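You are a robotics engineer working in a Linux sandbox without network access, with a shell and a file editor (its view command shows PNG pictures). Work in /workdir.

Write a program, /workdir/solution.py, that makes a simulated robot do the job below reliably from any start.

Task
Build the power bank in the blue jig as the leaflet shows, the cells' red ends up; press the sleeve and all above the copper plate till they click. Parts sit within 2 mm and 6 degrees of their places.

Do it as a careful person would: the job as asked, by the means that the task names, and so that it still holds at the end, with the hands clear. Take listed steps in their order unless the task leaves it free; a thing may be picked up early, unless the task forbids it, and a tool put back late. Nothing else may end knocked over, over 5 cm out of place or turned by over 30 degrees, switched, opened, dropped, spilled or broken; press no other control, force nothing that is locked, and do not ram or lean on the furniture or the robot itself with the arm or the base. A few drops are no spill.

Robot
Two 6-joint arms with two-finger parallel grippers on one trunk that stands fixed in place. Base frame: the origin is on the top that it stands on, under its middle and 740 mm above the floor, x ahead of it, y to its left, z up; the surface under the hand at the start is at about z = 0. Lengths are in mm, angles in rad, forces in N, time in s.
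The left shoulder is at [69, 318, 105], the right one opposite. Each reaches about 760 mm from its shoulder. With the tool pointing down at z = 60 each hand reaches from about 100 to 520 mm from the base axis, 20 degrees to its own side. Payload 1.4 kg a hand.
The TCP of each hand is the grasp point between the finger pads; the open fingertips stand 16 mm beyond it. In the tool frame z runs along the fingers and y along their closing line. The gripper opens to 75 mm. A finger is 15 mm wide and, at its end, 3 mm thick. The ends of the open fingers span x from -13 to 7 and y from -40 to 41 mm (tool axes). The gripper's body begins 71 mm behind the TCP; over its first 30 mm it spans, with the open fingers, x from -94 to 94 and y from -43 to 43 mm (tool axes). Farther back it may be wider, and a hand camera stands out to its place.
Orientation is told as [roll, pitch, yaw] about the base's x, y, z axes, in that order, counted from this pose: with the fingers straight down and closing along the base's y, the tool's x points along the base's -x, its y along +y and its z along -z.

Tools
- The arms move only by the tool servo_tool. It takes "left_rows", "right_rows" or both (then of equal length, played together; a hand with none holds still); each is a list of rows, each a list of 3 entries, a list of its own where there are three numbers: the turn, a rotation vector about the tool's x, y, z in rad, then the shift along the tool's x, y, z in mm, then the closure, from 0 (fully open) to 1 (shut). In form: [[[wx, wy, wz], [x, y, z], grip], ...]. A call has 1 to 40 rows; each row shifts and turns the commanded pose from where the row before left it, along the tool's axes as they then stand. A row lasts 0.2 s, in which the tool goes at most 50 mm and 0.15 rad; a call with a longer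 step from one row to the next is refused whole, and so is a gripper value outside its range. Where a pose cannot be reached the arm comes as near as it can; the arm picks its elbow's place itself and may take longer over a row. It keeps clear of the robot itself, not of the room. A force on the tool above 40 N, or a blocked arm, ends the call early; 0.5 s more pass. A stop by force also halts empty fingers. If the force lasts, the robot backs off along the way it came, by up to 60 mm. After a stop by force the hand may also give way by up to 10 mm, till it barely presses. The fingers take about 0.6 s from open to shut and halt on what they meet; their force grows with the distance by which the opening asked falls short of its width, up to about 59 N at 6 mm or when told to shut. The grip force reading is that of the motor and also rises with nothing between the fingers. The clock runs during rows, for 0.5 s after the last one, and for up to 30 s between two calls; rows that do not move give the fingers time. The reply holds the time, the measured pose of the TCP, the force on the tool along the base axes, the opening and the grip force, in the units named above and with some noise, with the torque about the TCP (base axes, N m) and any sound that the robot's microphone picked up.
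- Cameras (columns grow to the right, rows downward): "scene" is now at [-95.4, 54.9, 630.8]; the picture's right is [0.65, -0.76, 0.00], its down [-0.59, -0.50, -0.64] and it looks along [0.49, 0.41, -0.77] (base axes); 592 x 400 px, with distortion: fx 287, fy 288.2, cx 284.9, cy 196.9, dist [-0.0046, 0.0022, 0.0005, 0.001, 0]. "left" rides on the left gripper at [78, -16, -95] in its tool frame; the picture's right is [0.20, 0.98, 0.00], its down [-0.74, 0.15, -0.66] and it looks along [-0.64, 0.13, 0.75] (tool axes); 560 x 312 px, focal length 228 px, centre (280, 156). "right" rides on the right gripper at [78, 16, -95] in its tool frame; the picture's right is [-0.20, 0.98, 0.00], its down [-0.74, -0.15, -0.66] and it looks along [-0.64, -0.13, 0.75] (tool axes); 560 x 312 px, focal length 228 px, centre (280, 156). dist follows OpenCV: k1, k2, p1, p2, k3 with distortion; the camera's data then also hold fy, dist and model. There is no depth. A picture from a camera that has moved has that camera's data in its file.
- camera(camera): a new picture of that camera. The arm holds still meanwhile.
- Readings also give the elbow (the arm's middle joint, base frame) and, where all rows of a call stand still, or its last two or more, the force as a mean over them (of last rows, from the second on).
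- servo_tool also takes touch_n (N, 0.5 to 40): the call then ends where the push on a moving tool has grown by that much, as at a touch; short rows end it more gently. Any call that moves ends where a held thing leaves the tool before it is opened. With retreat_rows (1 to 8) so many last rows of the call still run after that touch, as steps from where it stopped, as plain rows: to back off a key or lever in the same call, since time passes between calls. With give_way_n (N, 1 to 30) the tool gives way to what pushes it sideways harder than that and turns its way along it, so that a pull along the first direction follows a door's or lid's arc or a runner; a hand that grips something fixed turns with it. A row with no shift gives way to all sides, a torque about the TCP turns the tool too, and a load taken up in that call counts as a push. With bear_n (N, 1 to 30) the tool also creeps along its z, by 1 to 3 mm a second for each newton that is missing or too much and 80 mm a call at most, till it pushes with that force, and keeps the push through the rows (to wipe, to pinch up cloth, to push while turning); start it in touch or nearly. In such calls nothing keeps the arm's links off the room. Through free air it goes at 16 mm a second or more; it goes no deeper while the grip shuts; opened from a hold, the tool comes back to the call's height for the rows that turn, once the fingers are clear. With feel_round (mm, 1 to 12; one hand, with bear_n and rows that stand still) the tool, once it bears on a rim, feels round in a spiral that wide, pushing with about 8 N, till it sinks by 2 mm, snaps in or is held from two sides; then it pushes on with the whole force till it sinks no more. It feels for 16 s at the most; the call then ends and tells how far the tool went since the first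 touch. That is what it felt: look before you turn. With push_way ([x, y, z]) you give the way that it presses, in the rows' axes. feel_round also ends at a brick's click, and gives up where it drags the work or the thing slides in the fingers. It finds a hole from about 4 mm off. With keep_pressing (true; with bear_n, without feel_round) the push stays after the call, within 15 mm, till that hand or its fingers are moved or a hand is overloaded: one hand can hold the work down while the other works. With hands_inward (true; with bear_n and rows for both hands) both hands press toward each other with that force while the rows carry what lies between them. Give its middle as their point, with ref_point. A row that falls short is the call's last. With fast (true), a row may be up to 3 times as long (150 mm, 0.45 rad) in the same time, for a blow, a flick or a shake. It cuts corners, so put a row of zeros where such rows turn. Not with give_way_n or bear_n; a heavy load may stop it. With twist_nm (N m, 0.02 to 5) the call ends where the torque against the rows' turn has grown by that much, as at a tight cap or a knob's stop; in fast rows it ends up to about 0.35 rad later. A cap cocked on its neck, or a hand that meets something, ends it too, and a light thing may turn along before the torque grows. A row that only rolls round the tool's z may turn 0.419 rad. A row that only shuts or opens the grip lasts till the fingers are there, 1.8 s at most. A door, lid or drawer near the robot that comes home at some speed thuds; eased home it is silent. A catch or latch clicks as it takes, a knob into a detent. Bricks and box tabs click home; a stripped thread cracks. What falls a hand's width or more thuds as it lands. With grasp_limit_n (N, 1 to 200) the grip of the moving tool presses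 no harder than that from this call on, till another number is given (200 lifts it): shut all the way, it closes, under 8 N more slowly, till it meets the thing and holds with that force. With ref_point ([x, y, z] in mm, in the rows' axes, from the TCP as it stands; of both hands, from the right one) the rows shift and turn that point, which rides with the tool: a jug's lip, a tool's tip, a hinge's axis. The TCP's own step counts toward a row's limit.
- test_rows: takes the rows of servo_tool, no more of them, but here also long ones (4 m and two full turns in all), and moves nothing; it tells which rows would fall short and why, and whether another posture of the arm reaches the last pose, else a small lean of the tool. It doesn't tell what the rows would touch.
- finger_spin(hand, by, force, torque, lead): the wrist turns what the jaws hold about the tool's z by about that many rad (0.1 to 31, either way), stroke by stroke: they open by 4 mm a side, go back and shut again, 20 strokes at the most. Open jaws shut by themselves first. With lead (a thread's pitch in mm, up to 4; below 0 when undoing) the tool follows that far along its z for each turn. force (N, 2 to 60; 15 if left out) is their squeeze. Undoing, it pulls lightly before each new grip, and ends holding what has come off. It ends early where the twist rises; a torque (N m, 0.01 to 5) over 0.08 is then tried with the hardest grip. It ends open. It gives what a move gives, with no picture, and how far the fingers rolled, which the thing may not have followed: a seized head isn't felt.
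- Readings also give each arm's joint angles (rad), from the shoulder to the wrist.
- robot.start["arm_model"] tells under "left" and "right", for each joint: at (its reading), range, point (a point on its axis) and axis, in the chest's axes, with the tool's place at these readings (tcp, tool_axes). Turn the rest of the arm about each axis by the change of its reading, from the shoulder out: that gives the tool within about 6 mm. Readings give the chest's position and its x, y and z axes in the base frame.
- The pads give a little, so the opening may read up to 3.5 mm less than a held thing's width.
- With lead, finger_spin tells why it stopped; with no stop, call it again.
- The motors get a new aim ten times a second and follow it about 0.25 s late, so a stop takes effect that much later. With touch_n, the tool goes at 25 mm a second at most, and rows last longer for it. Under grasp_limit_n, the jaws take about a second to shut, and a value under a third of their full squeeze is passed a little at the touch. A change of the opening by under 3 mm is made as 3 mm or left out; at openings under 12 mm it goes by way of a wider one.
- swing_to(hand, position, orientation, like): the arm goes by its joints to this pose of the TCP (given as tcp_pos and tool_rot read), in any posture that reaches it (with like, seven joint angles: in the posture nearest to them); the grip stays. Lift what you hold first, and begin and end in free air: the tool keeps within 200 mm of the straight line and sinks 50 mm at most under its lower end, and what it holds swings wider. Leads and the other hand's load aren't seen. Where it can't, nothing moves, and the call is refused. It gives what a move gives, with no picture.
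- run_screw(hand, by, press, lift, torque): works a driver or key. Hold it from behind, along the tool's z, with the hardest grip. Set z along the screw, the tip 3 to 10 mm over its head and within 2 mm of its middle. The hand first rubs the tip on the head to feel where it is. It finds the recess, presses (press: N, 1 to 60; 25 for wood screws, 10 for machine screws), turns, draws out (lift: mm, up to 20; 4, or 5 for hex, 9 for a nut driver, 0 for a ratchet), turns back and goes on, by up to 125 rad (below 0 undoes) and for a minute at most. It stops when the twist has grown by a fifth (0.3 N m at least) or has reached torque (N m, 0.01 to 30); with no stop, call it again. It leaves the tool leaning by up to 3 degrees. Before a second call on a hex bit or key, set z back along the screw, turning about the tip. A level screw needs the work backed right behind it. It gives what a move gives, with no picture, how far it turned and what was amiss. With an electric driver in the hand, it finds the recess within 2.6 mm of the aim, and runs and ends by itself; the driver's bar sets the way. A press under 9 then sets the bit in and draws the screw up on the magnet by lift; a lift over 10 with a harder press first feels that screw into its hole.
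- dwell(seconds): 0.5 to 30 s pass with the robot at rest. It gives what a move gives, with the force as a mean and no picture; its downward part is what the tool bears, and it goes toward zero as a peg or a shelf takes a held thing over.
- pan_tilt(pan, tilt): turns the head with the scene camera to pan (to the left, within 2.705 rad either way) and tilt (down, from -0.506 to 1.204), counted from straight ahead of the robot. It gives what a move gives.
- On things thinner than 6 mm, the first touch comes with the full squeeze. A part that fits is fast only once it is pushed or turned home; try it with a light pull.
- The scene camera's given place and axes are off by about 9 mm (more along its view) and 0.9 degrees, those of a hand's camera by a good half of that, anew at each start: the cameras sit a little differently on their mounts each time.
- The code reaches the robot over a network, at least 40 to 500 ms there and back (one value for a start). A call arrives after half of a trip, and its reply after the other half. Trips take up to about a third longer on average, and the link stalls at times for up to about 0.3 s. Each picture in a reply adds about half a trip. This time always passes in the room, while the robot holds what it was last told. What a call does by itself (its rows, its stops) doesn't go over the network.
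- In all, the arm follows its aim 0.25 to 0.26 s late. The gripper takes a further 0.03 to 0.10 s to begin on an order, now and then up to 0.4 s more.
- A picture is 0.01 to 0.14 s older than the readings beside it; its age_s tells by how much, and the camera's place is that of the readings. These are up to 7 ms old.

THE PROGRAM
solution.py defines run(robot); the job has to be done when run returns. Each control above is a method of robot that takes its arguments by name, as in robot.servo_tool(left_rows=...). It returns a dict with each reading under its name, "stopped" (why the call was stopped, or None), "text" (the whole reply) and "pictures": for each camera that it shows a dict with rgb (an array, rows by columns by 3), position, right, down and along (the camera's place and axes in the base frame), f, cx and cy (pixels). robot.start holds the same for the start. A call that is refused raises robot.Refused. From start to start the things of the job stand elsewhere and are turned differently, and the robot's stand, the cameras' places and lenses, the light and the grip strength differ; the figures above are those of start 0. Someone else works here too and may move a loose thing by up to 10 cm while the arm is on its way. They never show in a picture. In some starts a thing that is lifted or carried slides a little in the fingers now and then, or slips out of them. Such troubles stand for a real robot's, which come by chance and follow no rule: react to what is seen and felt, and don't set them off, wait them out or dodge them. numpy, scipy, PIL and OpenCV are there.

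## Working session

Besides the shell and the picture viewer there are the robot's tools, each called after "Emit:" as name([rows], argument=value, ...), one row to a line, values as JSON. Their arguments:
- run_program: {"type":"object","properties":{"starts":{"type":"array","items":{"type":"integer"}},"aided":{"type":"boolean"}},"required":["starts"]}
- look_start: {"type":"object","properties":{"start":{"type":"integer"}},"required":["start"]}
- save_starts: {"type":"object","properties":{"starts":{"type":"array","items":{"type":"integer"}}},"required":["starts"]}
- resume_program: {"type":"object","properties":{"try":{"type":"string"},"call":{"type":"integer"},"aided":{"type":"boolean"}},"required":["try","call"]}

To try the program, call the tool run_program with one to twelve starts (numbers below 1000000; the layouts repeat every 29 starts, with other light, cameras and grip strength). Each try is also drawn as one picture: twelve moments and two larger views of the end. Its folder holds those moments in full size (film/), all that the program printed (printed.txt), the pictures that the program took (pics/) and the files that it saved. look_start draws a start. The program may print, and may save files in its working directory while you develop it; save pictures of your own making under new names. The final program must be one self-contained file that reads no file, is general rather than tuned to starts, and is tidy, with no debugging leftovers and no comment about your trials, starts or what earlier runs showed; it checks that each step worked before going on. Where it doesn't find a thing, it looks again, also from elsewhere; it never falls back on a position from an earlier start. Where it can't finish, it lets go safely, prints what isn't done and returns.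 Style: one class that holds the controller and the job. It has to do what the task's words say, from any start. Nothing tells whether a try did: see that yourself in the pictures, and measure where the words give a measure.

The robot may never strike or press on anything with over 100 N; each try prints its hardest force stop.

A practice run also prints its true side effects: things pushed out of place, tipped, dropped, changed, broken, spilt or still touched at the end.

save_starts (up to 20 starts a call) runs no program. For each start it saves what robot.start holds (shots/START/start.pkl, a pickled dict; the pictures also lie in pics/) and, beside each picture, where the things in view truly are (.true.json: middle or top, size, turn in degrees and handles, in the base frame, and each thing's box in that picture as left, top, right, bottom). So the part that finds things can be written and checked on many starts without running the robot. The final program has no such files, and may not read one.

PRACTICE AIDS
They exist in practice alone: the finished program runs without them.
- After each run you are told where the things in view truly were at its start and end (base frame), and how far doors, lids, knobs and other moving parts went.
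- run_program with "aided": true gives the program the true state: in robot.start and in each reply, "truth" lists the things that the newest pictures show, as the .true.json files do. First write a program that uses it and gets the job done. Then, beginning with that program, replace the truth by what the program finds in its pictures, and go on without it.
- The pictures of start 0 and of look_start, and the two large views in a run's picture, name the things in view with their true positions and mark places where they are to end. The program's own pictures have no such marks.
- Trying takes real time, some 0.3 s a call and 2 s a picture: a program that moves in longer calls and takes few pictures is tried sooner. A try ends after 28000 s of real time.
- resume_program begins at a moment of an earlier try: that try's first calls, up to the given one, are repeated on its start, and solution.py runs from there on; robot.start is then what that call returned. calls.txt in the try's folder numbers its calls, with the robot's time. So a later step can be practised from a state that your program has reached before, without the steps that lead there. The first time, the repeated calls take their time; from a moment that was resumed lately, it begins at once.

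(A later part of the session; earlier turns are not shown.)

```bash
cd /workdir && cat src/50_hands.py
```

```text
    # ------------------------------------------------------------------ picking

    def hover(self, arm, tool, height=CRUISE + 6):
        """Takes the hand over a pose, with all of it and of its load above a height."""
        joints = self.reach(arm, tool, 0.0)
        return joints is not None and self.travel(arm, self.climb(arm, joints, height)[-1])

    def sink(self, arm, tool):
        """Takes the tool down to a pose, along the way on which it would climb from there."""
        joints = self.reach(arm, tool, 0.0)
        if joints is None:
            return False
        path = self.climb(arm, joints, self.lowest(arm, arm.goal) - 6)
        return self.follow(arm, self.line(arm.goal, path[-1])[1:-1:3] + path[::-1])

    def rise(self, arm, height=CRUISE + 6):
        """Lifts the hand straight up, gently at first, till it is above a height."""
        path = self.climb(arm, arm.joints, height)
        return len(path) < 2 or self.follow(arm, [path[0] * (1 - k) + path[1] * k for k in (0.2, 0.5)] + path[1:])

    def height_over(self, arm, tool):
        return self.tool_at(arm, arm.joints)[2, 3] - tool[2, 3]

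    def land(self, arm, tool, tolerance):
        """Brings the tool down on a pose, again if it comes to rest too far off; whether it got there."""
        for _ in range(4):
            moved = self.glide(arm, tool, 4)
            miss = gap(tool, self.tool_at(arm, arm.joints))[3:]
            self.say("  land", miss)
            if not moved or miss[2] > 5 or (np.abs(miss @ tool[:3, :3]) < tolerance).all():
                break
        return miss[2] < 4.5 and norm(miss[:2]) < 4

    def settled(self, name, place):
        """The resting pose nearest to a fitted one, on the table unless it is clearly higher."""
        rest, middle = self.rested(name, place, 0), Z * self.models[name].top / 2
        level = carry(place, middle)[2] - carry(rest, middle)[2]
        return raised(rest, level if level > 2.2 else np.clip(level, -1.0, 1.5))

    def agree(self, views, name, place):
        """The pose near a given one that best explains several views of a part, with its mean quality."""
        parts, doubt, qualities = [(name, np.eye(4))], spread(2, 15, 3, 2), []
        for view in views + views[:-1]:
            others = self.before(view, parts, place, self.around(), 10)
            found = self.grade(view, parts, self.fit(view, parts, place, doubt, others), others)
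            place, doubt = found.pose, found.doubt + spread(0.2, 1, 0.7, 0.5)
            qualities.append(found.quality)
        return Record(pose=place, quality=np.mean(qualities[-len(views):]))

    def stands_so(self, views, thing):
        """Whether views from two sides bear out how a round part rests; if not, its record is put right."""
        name, point = thing.name, self.middle(thing) * (1, 1, 0)
        known, self.things = self.things, [other for other in self.things if other is not thing]
        guesses = [(place, 0) for place in [flat(*point)] + self.fallen(name, point, np.arctan2(thing.pose[1, 2], thing.pose[0, 2]))]
        own = self.agree(views, name, thing.pose)
        rivals = [self.agree(views, name, self.settled(name, found.pose)) for view in views for found in self.best_fits(view, name, guesses, 6)]
        self.things = known
        best = max([own] + rivals, key=lambda found: found.quality)
        alike = best.pose[:3, 2] @ thing.pose[:3, 2]
        self.say("  stands", own.quality, best.quality, alike, [(round(float(r.quality), 2), round(float(r.pose[:3, 2] @ thing.pose[:3, 2]), 1)) for r in rivals])
        if (abs(alike) if name == "button" else alike) > 0.93 or best.quality < max(own.quality + 0.03, self.models[name].fair):
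            return True
        self.say("  RIVAL")
        self.forget(thing, 0)
        self.add(name, self.settled(name, best.pose), *self.unrest(name))
        return False

    def spot(self, view, thing):
        """The resting pose of a loose part as a view shows it; None, and the part is forgotten, if it is gone."""
        found, name = self.sight(view, thing), thing.name
        self.say("  spot", name, found.quality, found.share, gap(thing.pose, found.pose) * [57, 57, 57, 1, 1, 1])
        self.show(view, [found], "spot " + name)
        if found.quality < self.models[name].fair and found.score < 0.55:
            self.say("  GONE", name)
            self.forget(thing)
            return None
        return self.settled(name, found.pose)

    def forget(self, thing, worth=1.0):
        """Drops a part that is not where it was, and makes the table round that place worth a look."""
        if thing in self.things:
            self.things.remove(thing)
        thing.proof, self.views = -1, []
        self.interest += worth * np.exp(-(norm(self.table[:, :2] - thing.pose[:2, 3]) / 110) ** 2)

    def approach(self, plan):
        """Brings the open fingers round a part, by pictures from above and from close by; its pose, or None."""
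        arm, grasp, thing = plan.arm, plan.grasp, plan.thing
        spin, tool = inverse(thing.pose) @ plan.pick.place, plan.pick.place @ grasp.tool
        self.use(arm)
        self.set_fingers(arm, plan.pick.opening)
        restless = not PARTS[thing.name].turns and (thing.name != "cell" or self.lying(thing))
        aslant = restless and any(self.hover(arm, tool @ flat(0, 0, 0, roll)) for roll in (1.2, -1.2, 0.7, -0.7))
        views = [self.look(arm)] if aslant else []
        if not self.hover(arm, tool):
            return None
        view = self.look(arm)
        self.scan(view)
        if restless and thing in self.things and not self.stands_so(views + [view], thing):
            return None
        for height in (22, 0):
            place = self.spot(view, thing) if thing in self.things else self.forget(thing)
            if place is None:
                return None
            tool = place @ spin @ grasp.tool
            if self.clearance(arm, tool, plan.pick.opening, self.obstacles(arm, [thing]), (3, 10, 25, 55)) < -1:
                self.say("  BLOCKED")
                return None
            if height and self.height_over(arm, tool) > 45:
                if not self.sink(arm, raised(tool, height)):
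                    return None
                view = self.look(arm)
        tolerance = (1.5, 1.5, 0.7 if PARTS[thing.name].level else 1.2)
        return place @ spin if self.glide(arm, raised(tool, 9), 7) and self.land(arm, tool, tolerance) else None

    def pick(self, plan):
        """Takes a part into the hand and lifts it; False if it is not held."""
        arm, grasp, thing = plan.arm, plan.grasp, plan.thing
        plan.origin = self.approach(plan)
        if plan.origin is not None:
            self.set_fingers(arm, 0, grasp_limit_n=GRIP)
        if plan.origin is None or not -4.5 < arm.opening - grasp.width < 2:
            self.say("  MISSED", thing.name, arm.opening)
            self.failures.append((arm.name, plan.pick.place @ grasp.tool))
            self.set_fingers(arm, plan.pick.opening)
            self.rise(arm)
            return False
        held, planned = inverse(self.tool_at(arm, arm.joints)) @ plan.origin, inverse(grasp.tool)
        arm.held = thing.name, pose(np.where(Y, planned[:3, 3], held[:3, 3]), planned[:3, :3])
        arm.taken, arm.width = arm.held[1], arm.opening
        self.things.remove(thing)
        self.views = []
        self.rise(arm)
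        return self.holds(arm)

    def holds(self, arm):
        """Whether the hand still has its part; if not, the table under it is to be searched."""
        if arm.held and arm.opening < arm.width - 3:
            self.say("  LOST", arm.held[0])
            self.forget(Record(pose=self.tool_at(arm, arm.joints)))
            arm.held = None
            self.set_fingers(arm, 75)
            self.mark("lost")
        return arm.held is not None

    def sight_load(self, view, arm):
        """Measures how the held part sits in the hand; far from how it was taken only on clear evidence."""
        name, start = arm.held[0], view.tool @ pose(TIP)
        parts, axes = [(name, pose(-TIP) @ arm.taken)], np.kron(np.eye(2), view.tool[:3, :3])
        small = self.small(name)
        tilts = (0.5, 0.5) if small else (min(1.5, 30 / abs(PARTS[name].tip)), 8)
        narrow, wide = (axes @ np.diag(np.r_[np.radians([0.6, tilt, 0.6]), shift, 0.6, depth] ** 2) @ axes.T
                        for tilt, shift, depth in zip(tilts, (1.2, 6), (0.8, 6)))
        self.mask_fingers(view, 1)
        found = self.fit(view, parts, start, narrow, widths=(3, 2, 1, 0.6))
        offers = self.search(view, parts, start, 6 if small else 12, 0.15 * (not small), axes=view.tool[:3, [2, 0, 1]])
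        slid = max((self.fit(view, parts, start, wide, first=first) for _, first in offers), key=lambda fit: fit.score, default=found)
        self.say("  load", name, found.score, found.count, gap(pose(TIP), inverse(view.tool) @ found.pose) * [57, 57, 57, 1, 1, 1], "wide", slid.score, slid.count, gap(pose(TIP), inverse(view.tool) @ slid.pose) * [57, 57, 57, 1, 1, 1])
        if slid.score > found.score + 0.1 + 3 / max(slid.count, 1):
            self.say("  SLID")
            found, arm.taken = slid, inverse(view.tool) @ slid.pose @ parts[0][1]
        arm.held = name, inverse(view.tool) @ found.pose @ parts[0][1]
        return found

    # ------------------------------------------------------------------ pressing

    def give(self, arm):
        """By how much the commands must lead the soft joints for the load or the fingertips to press down with 1 N."""
        points, ways, tool = self.true_chain(arm, arm.joints)
        return np.cross(ways, carry(tool, arm.held[1][:3, 3] if arm.held else TIP) - points) @ -Z / STIFFNESS

    def bear(self, arm, tool, shifts, forces=LIGHT):
        """Leads the tool through some shifts from a pose while it presses straight down."""
        give, path = self.give(arm), [self.reach(arm, pose(shift) @ tool, 0.0) for shift in shifts]
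        path = [joints + give * force for joints, force in zip(path, np.broadcast_to(forces, len(path))) if joints is not None]
        return bool(path) and self.follow(arm, path, free=False)

    def touch(self, arm, tool, height):
        """Comes down to a height over a pose and bears lightly there; returns the height that it sinks to."""
        self.bear(arm, tool, np.outer(height + np.array([3, 1, 0, 0, 0]), Z), np.array([0, 0, 0.4, 1, 1]) * LIGHT)
        return self.height_over(arm, tool)

    def relax(self, arm):
        return self.follow(arm, list(np.linspace(arm.goal, arm.joints, 3)[1:]), free=False)

    def press(self, arm):
        """Pushes straight down, harder and harder till something clicks; whether it did."""
        heard, rest = self.clicks, arm.joints
        for force in PUSHES:
            goal = arm.joints + self.give(arm) * force
            moved = self.follow(arm, [(arm.goal + goal) / 2, goal, goal], free=False)
            self.say("    press", force, gap(self.tool_at(arm, rest), self.tool_at(arm, arm.joints))[3:], self.robot.log[-1][2][arm.name + "_force"], self.clicks - heard)
            if not moved or self.clicks > heard:
                break
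        self.follow(arm, list(np.linspace(arm.goal, rest, 4)[1:]), free=False)
        return self.clicks > heard

    @staticmethod
    def spiral(radii, height):
        """Shifts along a level spiral that takes one turn from each radius to the next."""
        turns = np.arange(1, 8 * len(radii) - 7) / 8
        radius = np.interp(turns, np.arange(len(radii)), radii)
        return np.c_[radius * np.cos(2 * np.pi * turns), radius * np.sin(2 * np.pi * turns), np.full(len(turns), height)]

    def rub(self, arm, tool, rim):
        """Sets the load on the rim of its seat and rubs it round there, till it has clearly sunk in."""
        level = self.touch(arm, tool, rim + 0.5)
        self.say("    touch", gap(tool, self.tool_at(arm, arm.joints))[2:] * [57, 1, 1, 1] - [0, 0, 0, rim])
        for radii in RUBS:
            if not max(rim - 2.5, level - 2) < self.height_over(arm, tool) < rim + 4 or not self.bear(arm, tool, self.spiral(radii, level + 0.3)):
                break
            self.say("    rub", radii[-1], gap(tool, self.tool_at(arm, arm.joints))[2:] * [57, 1, 1, 1] - [0, 0, 0, rim])

    def let_go(self, arm, opening):
        """Opens the fingers on a part that no longer bears; returns its name and pose."""
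        self.relax(arm)
        name, place = arm.held[0], self.tool_at(arm, arm.joints) @ arm.held[1]
        self.set_fingers(arm, opening)
        arm.held = None
        return name, place

    def put_down(self, arm, place, opening):
        """Sets the held part down at a pose and enters it there; False if it could not be done."""
        if not self.hover(arm, place @ inverse(arm.held[1])) or not self.holds(arm):
            return False
        view = self.look(arm)
        load = self.sight_load(view, arm)
        self.show(view, [load], "put")
        tool, level = place @ inverse(arm.held[1]), np.inf
        if self.sink(arm, raised(tool, 9)) and self.holds(arm):
            level = self.touch(arm, tool, 0.5)
            level = self.touch(arm, tool, level - 1) if level < -2 else level
        self.say("  put", level)
        if level > 6:
            self.failures.append((arm.name, tool))
            self.rise(arm)
            return False
        name, actual = self.let_go(arm, opening)
        self.add(name, self.rested(name, actual, place[2, 3] * (place[2, 3] > 12 and place[2, 2] > 0.5)), *self.unrest(name))
        self.views = []
        self.rise(arm)
        return True

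    # ------------------------------------------------------------------ seating

    def sight_stack(self, view, others):
        """The jig's pose as a view shows it by the parts on it, which have some play."""
        back = inverse(self.jig.pose)
        parts = [(part.name, back @ part.pose) for part in self.stack]
        others = others + self.before(view, parts, self.jig.pose, [(other.name, other.pose) for other in self.loose()], 5)
        whole = self.fit(view, parts, self.jig.pose, self.doubt_in(view, self.jig) + spread(0.1, 0.3, 0.7, 0.3), others, widths=(3, 2, 1, 0.6))
        own = self.fit(view, parts[1:] or parts, whole.pose, spread(0.1, 0.6, 0.8, 0.3), others)
        self.say("  stack", whole.score, whole.count, gap(self.jig.pose, whole.pose) * [57, 57, 57, 1, 1, 1], own.score, own.count, gap(whole.pose, own.pose)[2:] * [57, 1, 1, 1])
        return own

    def aim(self, arm, offset):
        """The tool's pose that puts the held part at an offset from the jig, by a new picture."""
        view = self.look(arm)
        load = self.sight_load(view, arm)
        stack = self.sight_stack(view, [(arm.held[0], view.tool @ arm.held[1])])
        self.show(view, [load, stack], "aim " + arm.held[0])
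        return stack.pose @ offset @ inverse(arm.held[1])

    def confined(self, arm, tool, offset):
        """Whether a picture shows the held part over its seat while the hand tugs it sideways."""
        level, way = self.height_over(arm, tool) + 0.3, unit(tool[:3, 0] * 0.6 + tool[:3, 1]) * (1, 1, 0)
        self.bear(arm, tool, [way * shift + Z * level for shift in (3, 6, 9, 9)], 0.7 * LIGHT)
        miss = gap(self.aim(arm, offset), self.tool_at(arm, arm.joints))[3:]
        self.say("  tug", miss)
        self.bear(arm, tool, [way * shift + Z * level for shift in (4, 0)])
        return norm(miss[:2]) < 2.2

    def insert(self, arm, tool, offset, width):
        """One attempt to bring the held part home from just over its seat; whether it worked."""
        name, part, heard = arm.held[0], PARTS[arm.held[0]], self.clicks
        stop = min(self.stop_over(arm, tool, width, self.obstacles(arm)), part.entry - 1.5)
        self.rub(arm, tool, part.entry)
        for force in (1, 1.5, 2.5) if part.entry - stop > 4.5 else ():
            level = self.height_over(arm, tool)
            if not stop + 1.5 < level < part.entry - 1.2:
                break
            depths = np.linspace(level, stop + 2 * (stop > 7), int((level - stop) / 5) + 2)
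            self.bear(arm, tool, np.vstack([np.outer(depths, Z), self.spiral((4, 0), depths[-1])]), force * LIGHT)
        level = self.height_over(arm, tool)
        self.say("  down", stop, level)
        if not self.holds(arm) or level > part.entry + 4:
            return False
        if part.click and name != "port cover":
            return self.clicks > heard or self.press(arm)
        if name in ("cell", "copper plate"):
            return level < 0.6 * part.entry
        return self.confined(arm, tool, offset)

    def seat(self, plan, seat):
        """Brings the held part to its seat, presses it if it is to click, and lets go; False if it is not there."""
        arm, name = plan.arm, plan.arm.held[0]
        part, offset = PARTS[name], inverse(self.jig.pose) @ seat
        above = max(self.stack_top() + 8 - seat[2, 3], part.entry + 15)
        if not self.hover(arm, raised(seat @ inverse(arm.held[1]), above)) or not self.holds(arm):
            return False
        tool, heard = self.aim(arm, offset), self.clicks
        aside = self.jig.pose[:3, :3] @ (2, np.copysign(3, offset[1, 3]), 0) * (name == "cell")
        self.glide(arm, pose(aside + Z * self.height_over(arm, tool)) @ tool) if name == "cell" else None
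        self.sink(arm, pose(aside + Z * (part.entry + 6)) @ tool)
        for yaw in YAW_TRIALS if part.turns else (0, 0, 0):
            if not self.holds(arm):
                return False
            tool = self.aim(arm, offset @ flat(0, 0, 0, yaw))
            self.mark("aimed " + name)
            if self.insert(arm, tool, offset, plan.grasp.width):
                break
            self.say("  AGAIN", name)
            self.relax(arm)
            self.glide(arm, raised(tool, part.entry + 7), 4)
        else:
            self.rise(arm, self.stack_top() + 12)
            return False
        self.let_go(arm, plan.put.opening)
        self.stack.append(self.add(name, self.jig.pose @ offset, built=True))
        self.rise(arm, self.stack_top() + 12)
        self.check(arm)
        if name == "port cover" and self.clicks == heard:
            self.set_fingers(arm, 0)
            top = raised(tool, self.models[name].top - part.tip)
            self.sink(arm, raised(top, 9))
            self.say("  top", self.touch(arm, top, 2))
            self.press(arm)
            self.rise(arm, self.stack_top() + 12)
            self.set_fingers(arm, 40)
            self.check(arm)
        return True

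    def check(self, arm):
        """How far the newest part of the stack is from its seat, as a twist, and how well it is seen."""
        view, thing = self.look(arm), self.stack.pop()
        parts = [(thing.name, np.eye(4))]
        moved = self.sight_stack(view, [(thing.name, thing.pose)]).pose @ inverse(self.jig.pose)
        others = [(part.name, moved @ part.pose) for part in self.stack]
        self.stack.append(thing)
        found = self.grade(view, parts, self.fit(view, parts, moved @ thing.pose, spread(2, 2, 1, 3), others, widths=(3, 2, 1, 0.6)), others)
        self.say("  check", found.score, found.quality, found.count, gap(moved @ thing.pose, found.pose) * [57, 57, 57, 1, 1, 1])
        self.show(view, [found], "check " + thing.name)
```

```bash
cd /workdir && cat src/40_survey.py
```

```text
    # ------------------------------------------------------------------ things

    def add(self, name, place, loft=0.3, wobble=0.0, built=False, free=100.0):
        """Enters a thing, with the doubt in its height, tilt and place. Records compare by their number."""
        self.count += 1
        self.things.append(Record(number=self.count, name=name, pose=place, level=place[2, 3], loft=loft,
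                                  wobble=wobble, free=free, proof=1.0, built=built, slot=None, looks=0))
        return self.things[-1]

    def middle(self, thing):
        return carry(thing.pose, Z * self.models[thing.name].top / 2)

    def around(self, thing=None):
        """The other things, as shapes that may hide one."""
        posts = [("post", pose(place)) for place in [np.zeros(3)] + [arm.base for arm in self.arms.values()]]
        return posts + [(other.name, other.pose) for other in self.things if other is not thing and other.name not in ("tray", "foot")]

    def missing(self):
        """The names of the parts of which too few are known for sure."""
        names = [thing.name for thing in self.things if thing.proof >= SURE]
        return [name for name in PARTS if names.count(name) < (len(HOLES) if name == "cell" else 1)]

    def loose(self, name=None):
        return [thing for thing in self.things if not thing.built and name in (None, thing.name)]

    def tall(self):
        """The names of the loose parts that could be in the hand's way wherever someone puts them."""
        return [thing.name for thing in self.loose() if self.models[thing.name].top > 20]

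    def look(self, arm):
        view = self.view_of(arm.name, self.robot.camera(camera=arm.name)["pictures"][arm.name])
        view.joints = self.joints_for(arm, view.told @ inverse(arm.mount))
        view.opening = arm.opening + 1.6 * bool(arm.held)
        arm.joints = view.joints
        self.place_view(view)
        self.mask_fingers(view)
        return view

    def shows(self, view, point, limit=360):
        pixel, ray = self.project(view, point), point - view.pose[:3, 3]
        inside = (pixel > -15).all() and (pixel < np.array(view.free.shape[::-1]) + 15).all()
        return inside and norm(ray) < limit and ray @ view.pose[:3, 2] > 40

    def sight(self, view, thing, least=3.0):
        """Looks for a known thing in a view, as far round its place as that is in doubt."""
        parts, doubt = [(thing.name, np.eye(4))], self.doubt_in(view, thing)
        reach = 2.5 * np.sqrt(np.diag(doubt)[3:].max())
        others = self.before(view, parts, thing.pose, self.around(thing), reach)
        first, widths = thing.pose, (2, 1, 0.6)
        if max(reach, least) > 3:
            swing = 0 if self.models[thing.name].radius < 15 else min(2.5 * doubt[2, 2] ** 0.5, 0.25)
            doubt = doubt + spread(0, least / 2, least / 2, 0)
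            first = self.locate(view, parts, first, doubt, np.clip(reach, least, 70), swing, others).pose
            widths = (3, 2, 1, 0.6) if reach > 20 else widths
        found = self.grade(view, parts, self.fit(view, parts, thing.pose, doubt, others, first, widths), others)
        nearness = np.clip((400 - norm(self.middle(thing) - view.pose[:3, 3])) / 170, 0, 1)
        found.proof = max(found.quality - self.models[thing.name].fair, -0.2) * nearness * np.clip(2 * found.share - 0.7, 0, 1)
        return found

    def review(self, view, things):
        """Sights things in a view; what it confirms gains proof and serves the calibration."""
        for thing in things:
            if self.shows(view, self.middle(thing)):
                found = self.sight(view, thing, 20 if thing.name == "foot" else 3)
                self.say("  sight", thing.name, thing.number, found.score, found.fill, found.quality, found.share, gap(thing.pose, found.pose)[2:] * [57, 1, 1, 1])
                thing.proof = min(thing.proof + found.proof * (not thing.built), 1.0)
                if (found.share > 0.4 or found.count > 60) and found.quality > self.models[thing.name].fair + 0.03:
                    self.note(view, thing, found)
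                elif found.share > 0.5 and not thing.built:
                    view.denied.append(thing)
                if thing.proof < 0:
                    self.things.remove(thing)
        if view.seen:
            self.calibrate()
            self.place_view(view)

    def cover(self, view, mask, points, margin=2):
        """Blanks the hull of some points in a mask of the view."""
        points = points[(points - view.pose[:3, 3]) @ view.pose[:3, 2] > 15]
        if len(points) > 2:
            hull = cv2.convexHull(np.int32(np.rint(self.project(view, points))))
            cv2.fillConvexPoly(mask, hull, 0)
            cv2.polylines(mask, [hull], True, 0, 2 * margin)

    def unexplained(self, view, name, colour):
        """A mask of where in a view a patch of a colour may tell of another part of one kind."""
        mask, corners = view.free.copy(), np.array(list(itertools.product((-1, 1), repeat=3)))
        for place, half, _ in self.fixtures(self.arms[view.camera]) if colour in NEUTRAL else ():
            if max(half) < 400:
                edges = np.linspace(corners * (1, 1, -1), corners, 8).reshape(-1, 3)
                self.cover(view, mask, carry(place, edges * half * (0.85, 0.85, 1)), 0)
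        for thing in self.things:
            model = self.models[thing.name]
            rival = thing.name != name and model.radius * model.top < 300 and not thing.built
            solid = thing.name not in BEARERS or thing.name == "foot" and colour == "black"
            if solid and thing.proof >= SURE and not rival and thing not in view.denied:
                self.cover(view, mask, carry(thing.pose, model.skin))
        return mask

    def blobs(self, view, colour, mask, least=6):
        """The pixels of each patch of a colour, the largest first."""
        patches = np.uint8(self.colour_map(view, colour) > 0.6) & mask
        if colour == "grey":
            patches = cv2.morphologyEx(patches, cv2.MORPH_OPEN, np.ones((7, 7)))
        count, labels, stats, _ = cv2.connectedComponentsWithStats(patches)
        large = sorted((k for k in range(1, count) if stats[k, 4] >= least), key=lambda k: -stats[k, 4])
        return [np.argwhere(labels == k)[:, ::-1] for k in large[:40]]

    def tipped(self, name, point, yaw, tilt=np.pi / 2):
        """The pose of a round part that rests with its middle over a point and its top tilted toward a yaw."""
        model = self.models[name]
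        height = (model.half[0] - 1) * np.sin(tilt) + model.top / 2 * np.cos(tilt)
        return flat(*point, yaw) @ pose(Z * height, turn(Y * tilt)) @ pose(-Z * model.top / 2)

    def guesses(self, view, name, blob, height):
        """The poses that a patch suggests for a part, each with how far to search in yaw."""
        part = PARTS[name]
        spot = self.unproject(view, blob.mean(0), part.level + height)[:2]
        points = np.array([self.unproject(view, pixel, part.level + min(height, 9))[:2] for pixel in blob[::len(blob) // 60 + 1]])
        axis, centre = np.linalg.eigh(np.cov(points.T))[1][:, 1], (*points.mean(0), 0)
        yaw = np.arctan2(axis[1], axis[0])
        if part.turns:
            yaw -= np.pi / 2 * (name == "port cover")
            swing = np.pi / 2 if height > 15 else 0.35
            return [(flat(*spot, part.level, yaw + k * np.pi), swing) for k in range(3 - part.turns)]
        return [(place, 0) for place in [flat(*spot)] + (self.fallen(name, centre, yaw) if height < 40 else [])]

    def fallen(self, name, point, yaw):
        """The ways in which a round part may lie or lean over a point."""
        places = [self.tipped(name, point, yaw + k * np.pi / 5) for k in range(0, 10, 5 if name == "cell" else 1)]
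        return places + [self.tipped(name, point, k * np.pi / 3, 0.6) for k in range(6 * (name == "indicator"))]

    def on_table(self, point):
        return (-60 < point[0] < self.jig.pose[0, 3] + 340 and -400 < point[1] - self.jig.pose[1, 3] < 560
                and self.distances(self.boxes(self.walls), np.r_[point[:2], 5, 0][None]).min() > -8)

    def discover(self, view, name):
        """Looks for more parts of one kind in the unexplained parts of a view."""
        part, model = PARTS[name], self.models[name]
        for colour, height, size in part.cues:
            mask = self.unexplained(view, name, colour)
            for blob in self.blobs(view, colour, mask):
                spot = self.unproject(view, blob.mean(0), part.level + height)
                ray = spot - view.pose[:3, 3]
                extent = np.sqrt(len(blob) * (unit(ray) @ view.pose[:3, 2]) ** 3) * norm(ray) / view.f
                if not (0.5 < extent / size < 1.7 and norm(ray) < 330 and self.on_table(spot)) or self.lookup(mask, blob).mean() < 0.5:
                    continue
                self.try_out(view, name, self.guesses(view, name, blob, height), 4 if model.radius < 15 else 10 + height / 3, mask)

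    def best_fits(self, view, name, guesses, reach):
        """The fits of the most promising guesses at a part, the best first."""
        parts, (loft, wobble) = [(name, np.eye(4))], self.unrest(name)
        others = self.before(view, parts, guesses[0][0], self.around(), 40)
        others = [other for other in others if other[0] != name or norm(gap(other[1], guesses[0][0])[3:]) > 12]
        offers = [offer for place, swing in guesses
                  for offer in self.search(view, parts, place, reach, swing, others)[:3 if swing else 1]]
        fits = [self.grade(view, parts, self.fit(view, parts, place, spread(wobble + 0.3, 20, 10, loft + 0.7), others), others)
                for score, place in sorted(offers, key=lambda offer: -offer[0])[:4] if score > 0.15]
        return sorted((found for found in fits if found.share > 0.6), key=lambda found: -found.quality)

    def small(self, name):
        return self.models[name].radius < 15 and name != "cell"

    def unrest(self, name):
        """By how many mm and degrees a loose part may be off its level and off the plumb."""
        return (4.0, 4.0) if self.small(name) else (1.0 if PARTS[name].level else 0.3, 0.0)

    def try_out(self, view, name, guesses, reach, mask):
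        """Fits the most promising guesses at a part and claims the best of them."""
        model, fits = self.models[name], self.best_fits(view, name, guesses, reach)
        self.say("  guess", name, [(round(float(f.quality), 2), f.pose[:3, 3].round(), float(f.pose[2, 2].round(1))) for f in fits[:2]])
        for found in fits[:3]:
            if found.quality > max(model.fair + 0.05, 0.8 * fits[0].quality) and self.claim(name, found.pose):
                self.cover(view, mask, carry(found.pose, model.skin))

    def rested(self, name, place, level):
        """The pose on a level support that is nearest to a fitted one."""
        tilt = np.arccos(np.clip(place[2, 2], -1, 1))
        if tilt < (0.42 if name == "indicator" else 0.9):
            return flat(*place[:2, 3], level, yaw_of(place))
        middle = carry(place, Z * self.models[name].top / 2)
        return self.tipped(name, (*middle[:2], level), np.arctan2(place[1, 2], place[0, 2]), tilt if tilt < 0.9 else np.pi / 2)

    def weigh(self, thing):
        """A thing's fits in all kept views that show it, and the proof that they add up to."""
        fits = [(view, self.sight(view, thing)) for view in self.views if self.shows(view, self.middle(thing))]
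        return fits, sum(found.proof for _, found in fits)

    def clash(self, first, second):
        """Whether two things would take up the same room."""
        small, large = sorted((first, second), key=lambda thing: self.models[thing.name].radius)
        if large.name == "tray" and small.name != "tray" or large.name in BEARERS and self.models[small.name].radius < 15:
            return False
        model = self.models[large.name]
        beyond = np.abs(carry(inverse(large.pose), self.middle(small)) - Z * model.top / 2) - np.r_[model.half, model.top / 2 + 10]
        return beyond.max() < 0.4 * min(self.models[small.name].half)

    def claim(self, name, place):
        """Enters a newly fitted part, unless the kept views deny it or favour another in its room."""
        known = self.things
        thing = self.add(name, self.rested(name, place, PARTS[name].level), *self.unrest(name))
        rivals = [other for other in known[:-1] if self.clash(thing, other)]
        self.things = rest = [other for other in known[:-1] if other not in rivals]
        fits, proof = self.weigh(thing)
        if proof < 0.03 or any(other.built or self.weigh(other)[1] > proof - 0.02 for other in rivals):
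            self.things = known[:-1]
            return False
        self.things, thing.proof = rest + [thing], min(proof, 1.0)
        for other in rivals:
            other.proof = -1
        for view, found in fits:
            if found.proof > 0:
                self.note(view, thing, found)
        self.calibrate(1)
        self.say("  NEW", name, thing.number, proof, self.middle(thing), thing.pose[2, 2], [(o.name, o.number) for o in rivals])
        return True

    def scan(self, view):
        """Takes from a view all that it tells of the arm's errors and of the things on the table."""
        things = [thing for thing in self.things if thing not in self.stack[1:]]
        for large in (True, False):
            self.review(view, [thing for thing in things if (self.models[thing.name].radius > 30) == large])
        self.views = self.views[-17:] + [view]
        self.interest *= 1 - 0.85 * self.coverage(view, self.table, True)
        for name in sorted({*self.missing(), *self.tall(), *(thing.name for thing in view.denied)}, key=lambda name: -self.models[name].radius * self.models[name].top):
            self.discover(view, name)
        for kept in self.views:
            self.place_view(kept)
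            kept.maps = {key: value for key, value in kept.maps.items() if key == "edges"}
        for first, second in itertools.combinations(self.things, 2):
            if first.name == second.name and min(first.proof, second.proof) >= 0 and not second.built and self.clash(first, second):
                weaker = min(first, second, key=lambda thing: thing.proof + thing.built)
                weaker.proof = -1
                self.things.remove(weaker)

    # ------------------------------------------------------------------ survey

    def find_jig(self, views):
        fits = []
        for view in views:
            for blob in self.blobs(view, "blue", view.free, 250)[:6]:
                place = self.unproject(view, blob.mean(0), 10)
                if 100 < place[0] < 450:
                    fits.append(self.locate(view, [("jig", np.eye(4))], flat(*place[:2], 0, -np.pi / 2),
                                            spread(1, 10, 20, 8), 25, 0.2))
        best = max(fits, key=lambda found: found.score * found.share, default=None)
        if best is None or best.score < 0.25:
            return None
        return self.add("jig", flat(*best.pose[:2, 3], 0, yaw_of(best.pose)), 0.1, built=True)

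    def find_walls(self, views, margin):
        """Boxes for the wall at the table's left end and for the leaflets that lean at its back."""
        x, y = self.jig.pose[:2, 3]
        ahead, across = np.arange(x + 170, x + 400, 2.0), np.arange(y - 1000, y + 800, 4.0)
        grid = np.dstack([*np.meshgrid(ahead, across, indexing="ij"), np.zeros((len(ahead), len(across)))])
        maps = {colour: np.max([cv2.remap(self.colour_map(view, colour), np.float32(self.project(view, grid)), None, cv2.INTER_LINEAR)
                                for view in views], 0) > 0.5 for colour in ("paper", "wood")}
        wall = max(across[maps["wood"].mean(0) > 0.3].max(initial=0), y + 450)
        boxes = [(pose((0, wall - margin + 500, 0)), (2000, 500, 2000), 0)]
        paper = cv2.morphologyEx(np.uint8(maps["paper"] & (across < wall - 30)), cv2.MORPH_OPEN, np.ones((2, 2)))
        count, labels, stats, _ = cv2.connectedComponentsWithStats(cv2.morphologyEx(paper, cv2.MORPH_CLOSE, np.ones((9, 9))))
        for label in np.flatnonzero((stats[:, 2] > 40) & (stats[:, 1] + stats[:, 3] == len(ahead)) & (np.arange(count) > 0)):
            hull = cv2.convexHull(np.argwhere(labels == label)[:, ::-1])
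            sheet = cv2.fillConvexPoly(np.zeros_like(paper), hull, 1) > 0
            foot = np.where(sheet.any(0), ahead[sheet.argmax(0)], np.inf)
            front = foot < np.percentile(foot[sheet.any(0)], 25) + 14
            slope, offset = np.polyfit(across[front], foot[front], 1)
            low, high = across[front][[0, -1]]
            place = flat(offset + slope * (low + high) / 2, (low + high) / 2, 0, -slope) @ pose(axes=turn(Y * LEAFLET_LEAN))
            boxes.append((place @ pose((60 - margin, 0, 140)), (60, (high - low) / 2 + margin + 5, 200), 0))
        return boxes

    def viewpoint(self, arm, target, distance):
        """A random posture, or None, from which the camera has a point in front of the fingers."""
        outward = unit((target - arm.base) * (1, 1, 0))
        spot = carry(self.mount_of(arm), unit(np.array([0, -0.28, 1])) * distance)
        yaw, lean, roll = self.chance.uniform((-1.7, -0.3, -0.25), (1.7, 0.8, 0.25))
        axes = turn(np.cross(outward, Z) * lean) @ turn(outward * roll) @ turn(Z * (np.arctan2(*outward[1::-1]) + yaw)) @ DOWN
        return self.reach(arm, pose(target - axes @ spot, axes), 0.08)

    def sight_fingers(self, view):
        free, view.free = view.free, np.ones_like(view.free)
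        parts, doubt = [("fingers", np.eye(4))], spread(0.8, 0.8, 6, 6)
        fits = [self.fit(view, parts, view.tool, doubt, first=first, widths=(3, 2, 1, 0.6))
                for _, first in self.search(view, parts, view.tool, 14, 0, axes=view.pose[:3, :3])]
        found, view.free = max(fits, key=lambda found: found.score), free
        if found.score > 0.5:
            self.note(view, None, found)

    def study(self, arm):
        """Calibrates an arm on pictures of the jig and of its own fingers, which it returns."""
        views, target = [], self.jig.pose[:3, 3]
        for distance in (330, 270, 230, 200, 200):
            boxes, margin = self.obstacles(arm), min(self.slop(arm), 45) + 8
            postures = []
            for extra in np.repeat(np.arange(0, 200, 20), 60):
                joints = self.viewpoint(arm, target, distance + extra)
                if joints is not None and self.room(arm, joints, boxes, CRUISE - 5) > margin:
                    postures.append(joints)
                    if len(postures) == (25 if views else 1):
                        break
            postures.sort(key=lambda joints: -min([norm((joints - view.joints) * (2, 1, 1, 1, 2, 0.6)) for view in views] + [9]))
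            if any(self.travel(arm, joints) for joints in postures[:4]):
                views.append(self.look(arm))
                self.learn(views[-1])
        arm.last, arm.studied = views[-1], True
        return views

    def learn(self, view):
        self.sight_fingers(view)
        found = self.sight(view, self.jig)
        if found.quality > 0.27 and found.share > 0.4:
            self.note(view, self.jig, found)
        self.calibrate(3)

    def rescan(self, view):
        """Scans a view that was taken before its arm was calibrated."""
        self.place_view(view)
        self.mask_fingers(view)
        view.seen[:] = [seen for seen in view.seen if not seen.thing]
        self.sightings = [sighting for sighting in self.sightings if sighting.seen]
        self.scan(view)

    def coverage(self, view, points, exact=False):
        """How well a view shows each point of the table, from 0 to 1; exactly, with what hides them."""
        rays = points - view.pose[:3, 3]
        pixels = self.project(view, points)
        shown = ((pixels > 12) & (pixels < np.array(view.free.shape[::-1]) - 12)).all(1)
        shown &= (self.lookup(view.free, pixels) > 0) & (-rays[:, 2] > 0.5 * norm(rays)) & (rays @ view.pose[:3, 2] > 50)
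        for name, place in self.around() if exact else ():
            if self.models[name].radius > 30 and self.models[name].top > 20:
                chosen = shown & (norm(points[:, :2] - place[:2, 3]) > 20)
                shown[chosen] = ~self.hides(name, place, view.pose[:3, 3], points[chosen])
        return shown * np.clip((360 - norm(rays)) / 130, 0, 1)

    def best_views(self, arm, points, interest):
        """The postures of an arm that show most of what is of interest, each with its worth."""
        boxes, offers = self.obstacles(arm), []
        for target in points[self.chance.choice(len(points), 300, p=interest / interest.sum())]:
            joints = self.viewpoint(arm, target, self.chance.uniform(170, 280))
            if joints is not None:
                view = Record(pose=self.tool_at(arm, joints) @ self.mount_of(arm), f=arm.last.f, centre=arm.last.centre, free=arm.last.free)
                offers.append((self.coverage(view, points) @ interest, joints, view))
        offers.sort(key=lambda offer: -offer[0])
        free = (offer for offer in offers if self.room(arm, offer[1], boxes, CRUISE - 10) > 10)
        return [(self.coverage(view, points, True) @ interest, arm, joints) for _, joints, view in itertools.islice(free, 6)]

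    def use(self, arm):
        """Parks the other arm."""
        for other in self.arms.values():
            if other is not arm:
                self.park(other)
        self.busy = arm

    def explore(self, names, limit=40):
        """Looks at the least known parts of the table until no part of these names is missing."""
        for _ in range(limit):
            if not set(names) & set(self.missing()):
                break
            doubtful = [thing for thing in self.loose() if thing.proof < SURE and thing.name in self.missing()]
            points = np.vstack([self.table] + [self.middle(thing) + Z * self.models[thing.name].top / 4 for thing in doubtful])
            interest = np.r_[self.interest, [(20 + 200 * thing.proof) * 0.5 ** thing.looks for thing in doubtful]] + 1e-6
            offers = [offer for arm in self.arms.values() for offer in self.best_views(arm, points, interest)]
            for worth, arm, joints in sorted(offers, key=lambda offer: -offer[0] * (1.5 if offer[1] is self.busy else 1)):
                self.use(arm)
                if self.travel(arm, joints):
                    break
            view = self.look(self.busy)
            self.say("explore", self.busy.name, worth, self.interest.sum(), self.missing(), [(t.name, round(float(t.proof), 2)) for t in doubtful])
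            for thing in doubtful:
                thing.looks += self.coverage(view, self.middle(thing)[None])[0]
            self.scan(view)
        return not set(names) & set(self.missing())

    def anchor(self, scenes, margin):
        """Gives the scene camera's views their poses by the large known things, and finds the walls anew."""
        parts = [(thing.name, inverse(self.jig.pose) @ thing.pose) for thing in self.things if self.models[thing.name].radius > 30]
        for view in scenes:
            found = self.locate(view, parts, self.jig.pose, spread(1, 1, 12, 10), 30, 0.0)
            found = self.fit(view, parts, self.jig.pose, spread(1, 1, 12, 10), first=found.pose)
            self.say("anchor", found.score, gap(self.jig.pose, found.pose) * [57, 57, 57, 1, 1, 1])
            if found.score > 0.25:
                view.pose = self.jig.pose @ inverse(found.pose) @ view.pose
        self.walls = self.find_walls(scenes, margin)

    def find_furniture(self, scenes):
        """Enters the rack and the trays, which low fingers could meet; the next job's tray is kept clear of."""
        for name, offset in (("rack", (-185, 15)), ("next tray", (415, 30))):
            fits = [self.locate(view, [(name, np.eye(4))], self.jig.pose @ flat(*offset), spread(0.3, 20, 50, 0.5), 80, 0.4, self.around())
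                    for view in scenes]
            found = max(fits, key=lambda found: found.score * found.share)
            self.say(name, found.score, found.quality, found.pose[:3, 3])
            if found.score > 0.33 and name == "rack":
                self.add(name, self.rested(name, found.pose, 0), built=True)
            elif found.score > 0.33:
                place = self.rested(name, found.pose, 0)
                self.walls += [(raised(place, 4), (75, 110, 4), 0), (raised(place, 12), (60, 100, 12), 0)]
        for plate in self.loose("copper plate")[:1]:
            yaw = wrap(yaw_of(plate.pose) + np.pi / 2, np.pi) - np.pi / 2
            self.add("tray", flat(*plate.pose[:2, 3], 0, yaw) @ flat(35, 0), built=True)

    def survey(self):
        """Finds the jig, calibrates both arms and finds all parts; False if there is no jig."""
        for arm in self.arms.values():
            self.park(arm)
        scenes = []
        for pans in ((0.55, -0.45), (0.1, 1.0, -0.9)):
            for pan in pans if not self.jig else ():
                self.robot.pan_tilt(pan=pan, tilt=0.95)
                scenes.append(self.view_of("scene", self.robot.camera(camera="scene")["pictures"]["scene"]))
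            self.jig = self.jig or self.find_jig(scenes)
        if not self.jig:
            return False
        x, y = self.jig.pose[:2, 3]
        self.walls = self.find_walls(scenes, 25)
        self.table = np.array([(a, b, 10) for a in np.arange(-15, x + 300, 15) for b in np.arange(y - 370, y + 520, 15) if self.on_table((a, b))], float)
        self.interest = np.exp(-norm(self.table - (x + 40, y + 40, 10)) / 400)
        views = []
        for arm in sorted(self.arms.values(), key=lambda arm: -norm(arm.base - self.jig.pose[:3, 3])):
            self.use(arm)
            views += self.study(arm)
        for arm in self.arms.values():
            self.add("foot", pose(arm.base), 0.5, built=True, free=0.01)
        for view in views[::-1]:
            self.rescan(view)
        self.anchor(scenes, 8)
        self.explore(PARTS)
        self.anchor(scenes, 3)
        self.find_furniture(scenes)
        return True
```

```bash
cd /workdir && cat src/60_job.py src/90_run.py dev/mixin.py dev/x_small.py tools/build.py
```

```text
    # ------------------------------------------------------------------ the job

    def at_hand(self, name):
        """The loose parts of a kind, the nearest to the jig first; they are searched for if none is known."""
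        if not any(thing.proof >= SURE for thing in self.loose(name)):
            self.explore([name])
        things = [thing for thing in self.loose(name) if thing.proof >= SURE] or self.loose(name)
        return sorted(things, key=lambda thing: norm(self.middle(thing) - self.jig.pose[:3, 3]))

    def shift(self, thing):
        """Stands a part on a free spot from which it can be seated; False if there is no way to."""
        plan = self.plan_standing(thing) or self.plan_laying(thing)
        self.say("SHIFT", thing.name, thing.pose[:3, 3], plan and (plan.arm.name, plan.cost, plan.put.place[:3, 3], plan.put.place[2, 2], plan.grasp.tool[:3, 2]))
        if plan and self.pick(plan) and not self.put_down(plan.arm, plan.put.place, plan.put.opening) and self.holds(plan.arm):
            self.put_down(plan.arm, plan.origin, plan.pick.opening)
        return plan is not None

    def riders(self, bearer):
        """The small parts that lie on or in a thing."""
        model = self.models[bearer.name]
        return [thing for thing in self.loose() if self.models[thing.name].radius < 15 and thing is not bearer
                and (np.abs(carry(inverse(bearer.pose), self.middle(thing))[:2]) < model.half + 2).all()]

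    def neighbours(self, thing):
        """The loose parts that stand close enough to a part to be in the hand's way, the nearest first."""
        def apart(other):
            return norm(self.middle(other) - self.middle(thing)) - self.models[other.name].radius - self.models[thing.name].radius

        return sorted((other for other in self.loose() if other is not thing and apart(other) < 50), key=apart)

    def mount(self, name, hole):
        """Fetches one part and seats it, first moving what is in the way; whether it is done."""
        for _ in range(10):
            things = self.at_hand(name)
            if not things:
                return False
            riders = self.riders(things[0]) + self.riders(self.jig) if name == "bottom cap" else []
            if riders and self.shift(riders[0]):
                continue
            plan = next(filter(None, (self.plan_seating(thing, self.seat_of(name, hole)) for thing in things)), None)
            if plan:
                self.say("PLAN", name, plan.arm.name, plan.cost, plan.thing.pose[:3, 3], plan.grasp.tool[:3, 2], plan.pick.opening)
                offset = inverse(self.jig.pose) @ plan.put.place
                if self.pick(plan) and self.seat(plan, self.jig.pose @ offset):
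                    return True
                if self.holds(plan.arm):
                    self.put_down(plan.arm, plan.origin, plan.pick.opening)
            else:
                if not any(self.shift(thing) for thing in things + self.neighbours(things[0])):
                    return False
        return False

    def build(self):
        if not self.jig:
            self.survey()
            self.stack = [self.jig]
            self.say([(t.name, self.middle(t).round().tolist(), round(float(t.proof), 2)) for t in self.things])
            self.say("blind", self.blind())
            self.mark("surveyed")
        steps = [(name, hole) for name in PARTS for hole in (HOLES if name == "cell" else [(0, 0, 0)])]
        for name, hole in steps[len(self.stack) - 1:globals().get("UPTO", 99)]:
            if not self.mount(name, hole):
                print("Not done:", name)
                break
            self.mark("built " + name)
        self.park(self.busy)

def run(robot):
    PowerBank(robot).build()


# ---- dev only
import pickle, time, os, traceback
np.set_printoptions(precision=2, suppress=True, linewidth=200)
def _pack(r):
    if not r.get('pictures'): return r
    return dict(r, pictures={k: dict(p, rgb=None, png=cv2.imencode('.png', np.asarray(p['rgb']))[1]) for k, p in r['pictures'].items()})
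class Tap:
    def __init__(s, robot): s.r = robot; s.start = robot.start; s.Refused = robot.Refused; s.log = [('start', {}, robot.start)]; s.n = globals().get('CALL0', 0); s.pic = 0; s.out = open('log.txt', 'w'); print('CALL0=%d' % s.n, file=s.out)
    def __getattr__(s, name):
        def f(**kw):
            r = getattr(s.r, name)(**kw); s.n += 1; s.log.append((name, kw, _pack(r)))
            if name == 'camera': s.pic += 1; print('   #%d PIC %d %s' % (s.n, s.pic, kw['camera']), file=s.out, flush=True)
            if name == 'servo_tool':
                h = 'left' if 'left_rows' in kw else 'right'; o = {k: v for k, v in kw.items() if 'rows' not in k}
                odd = {k: v for k, v in r.items() if not k.startswith(('left_', 'right_', 'chest', 'head', 'text', 'clock', 'pictures', 'stopped', 'truth')) and 'allow a turn' not in k and 'stops so far' not in k}
                if r['stopped'] or odd or o: print('   #%d %s n=%d %s pos %s F %s op %s %s %s' % (s.n, h[0], len(kw[h + '_rows']), o, r[h + '_tcp_pos'], r[h + '_force'], r[h + '_opening'], r['stopped'] or '', odd or ''), file=s.out, flush=True)
            return r
        return f
def _say(self, *a): print(*[round(float(x), 2) if isinstance(x, (float, np.floating)) else x for x in a], file=self.robot.out, flush=True)
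PowerBank.say = _say
def _mark(self, tag):
    d = {k: v for k, v in self.__dict__.items() if k not in ('robot', 'models', 'say')}
    for a in self.arms.values():
        if a.last: a.last.maps = {}
    d['views'] = []
    pickle.dump(d, open('state_%d.pkl' % self.robot.n, 'wb')); self.say('== MARK', self.robot.n, tag, 'cpu %.0f' % time.process_time(), 'wall %.0f' % (time.time() - T0))
PowerBank.mark = _mark
def _show(self, view, fits, title):
    im = (255 * np.clip(view.image / 235, 0, 1) ** .75).astype(np.uint8)[..., ::-1]; sc = 2
    im = cv2.resize(im, None, fx=sc, fy=sc, interpolation=cv2.INTER_CUBIC)
    for f, col in zip(fits, ((0, 255, 0), (255, 255, 0), (0, 255, 255))):
        for p, w in zip(f.seen.pixels, f.pull) if f.count else ():
            cv2.circle(im, tuple(np.rint(((p + .5) * sc - .5) * 16).astype(int)), 10, col if w > .25 else (255, 0, 255), -1, cv2.LINE_AA, 4)
    im = im[::-1, ::-1].copy(); cv2.putText(im, '%d %s' % (self.robot.n, title), (263, 20), 0, .6, (0, 255, 255))
    os.makedirs('show', exist_ok=True); cv2.imwrite('show/%03d.png' % self.robot.n, im)
PowerBank.show = _show
def _blind(self):
    self.robot.pan_tilt(pan=2.6, tilt=-0.4); self.robot.camera(camera='scene')
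PowerBank.blind = _blind
def run(robot):
    global T0
    T0 = time.time(); tap = Tap(robot)
    if globals().get('STATE'): tap.start = pickle.load(open('/workdir/shots/11/start.pkl', 'rb'))
    job = PowerBank(tap)
    try:
        if globals().get('STATE'):
            job.__dict__.update(pickle.load(open(STATE, 'rb')))
            job.skin = job.finger_points()
            for t in job.stack[1:]: t.pose[2, 3] = job.seat_of(t.name)[2, 3]
        job.build()
    except Exception:
        print(traceback.format_exc()[-1200:]); traceback.print_exc(file=tap.out)
    pickle.dump(tap.log, open('log.pkl', 'wb')); job.mark('end')

def _spins(self, name, place):
    turns = PARTS[name].turns or (24 if place[2, 2] > 0.97 else 2)
    return [place @ flat(0, 0, 0, 2 * np.pi * k / turns) for k in range(turns)]
PowerBank.spins = _spins
_seat = PowerBank.seat
def _seat2(self, plan, seat):
    self.tries = getattr(self, 'tries', 0) + 1
    return _seat(self, plan, seat)
PowerBank.seat = _seat2
_hand = PowerBank.at_hand
PowerBank.at_hand = lambda self, name: _hand(self, name) if getattr(self, 'tries', 0) < 1 else []
PUSHES = (7, 13, 19, 24)
def _build(self):
    self.blind(); self.robot.camera(camera='right')
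    self.explore(['button'])
    b = self.loose('button')[0]
    if b.pose[0, 2] * SIGN < 0: b.pose = self.rested('button', b.pose @ pose(Z * 14, DOWN), 0); b.level = b.pose[2, 3]; self.sightings = [s for s in self.sightings if not any(k.thing is b for k in s.seen)]
    print(b.pose[:3, 2])
    for name in ('button',):
        self.tries = 0
        print(name, self.mount(name, (0, 0, 0))); self.mark('built ' + name)
PowerBank.build = _build
SIGN = 1
"""build.py [final] [resume=RUN:CALL] [extra.py]"""
import sys,glob
s=''.join(open(f).read() for f in sorted(glob.glob('/workdir/src/[0-9]*.py')))
a=sys.argv[1:]
if 'final' in a:
    import re
    s=re.sub(r'(?m)^ *self\.(say|mark|show)\(.*\n','',s)
else:
    s+=open('/workdir/dev/mixin.py').read()
    for o in a:
        if o.startswith('resume='):
            r,c=o[7:].split(':');s+=f"\nSTATE={glob.glob('/workdir/runs/'+r+'*')[0]+'/state_'+c+'.pkl'!r};CALL0={c}\n"
        if o.startswith('upto='): s+=f'\nUPTO={o[5:]}\n'
        if o.endswith('.py'): s+='\n'+open(o).read()
open('/workdir/solution.py','w').write(s);compile(s,'s','exec');print(len(s.splitlines()),'lines')
```

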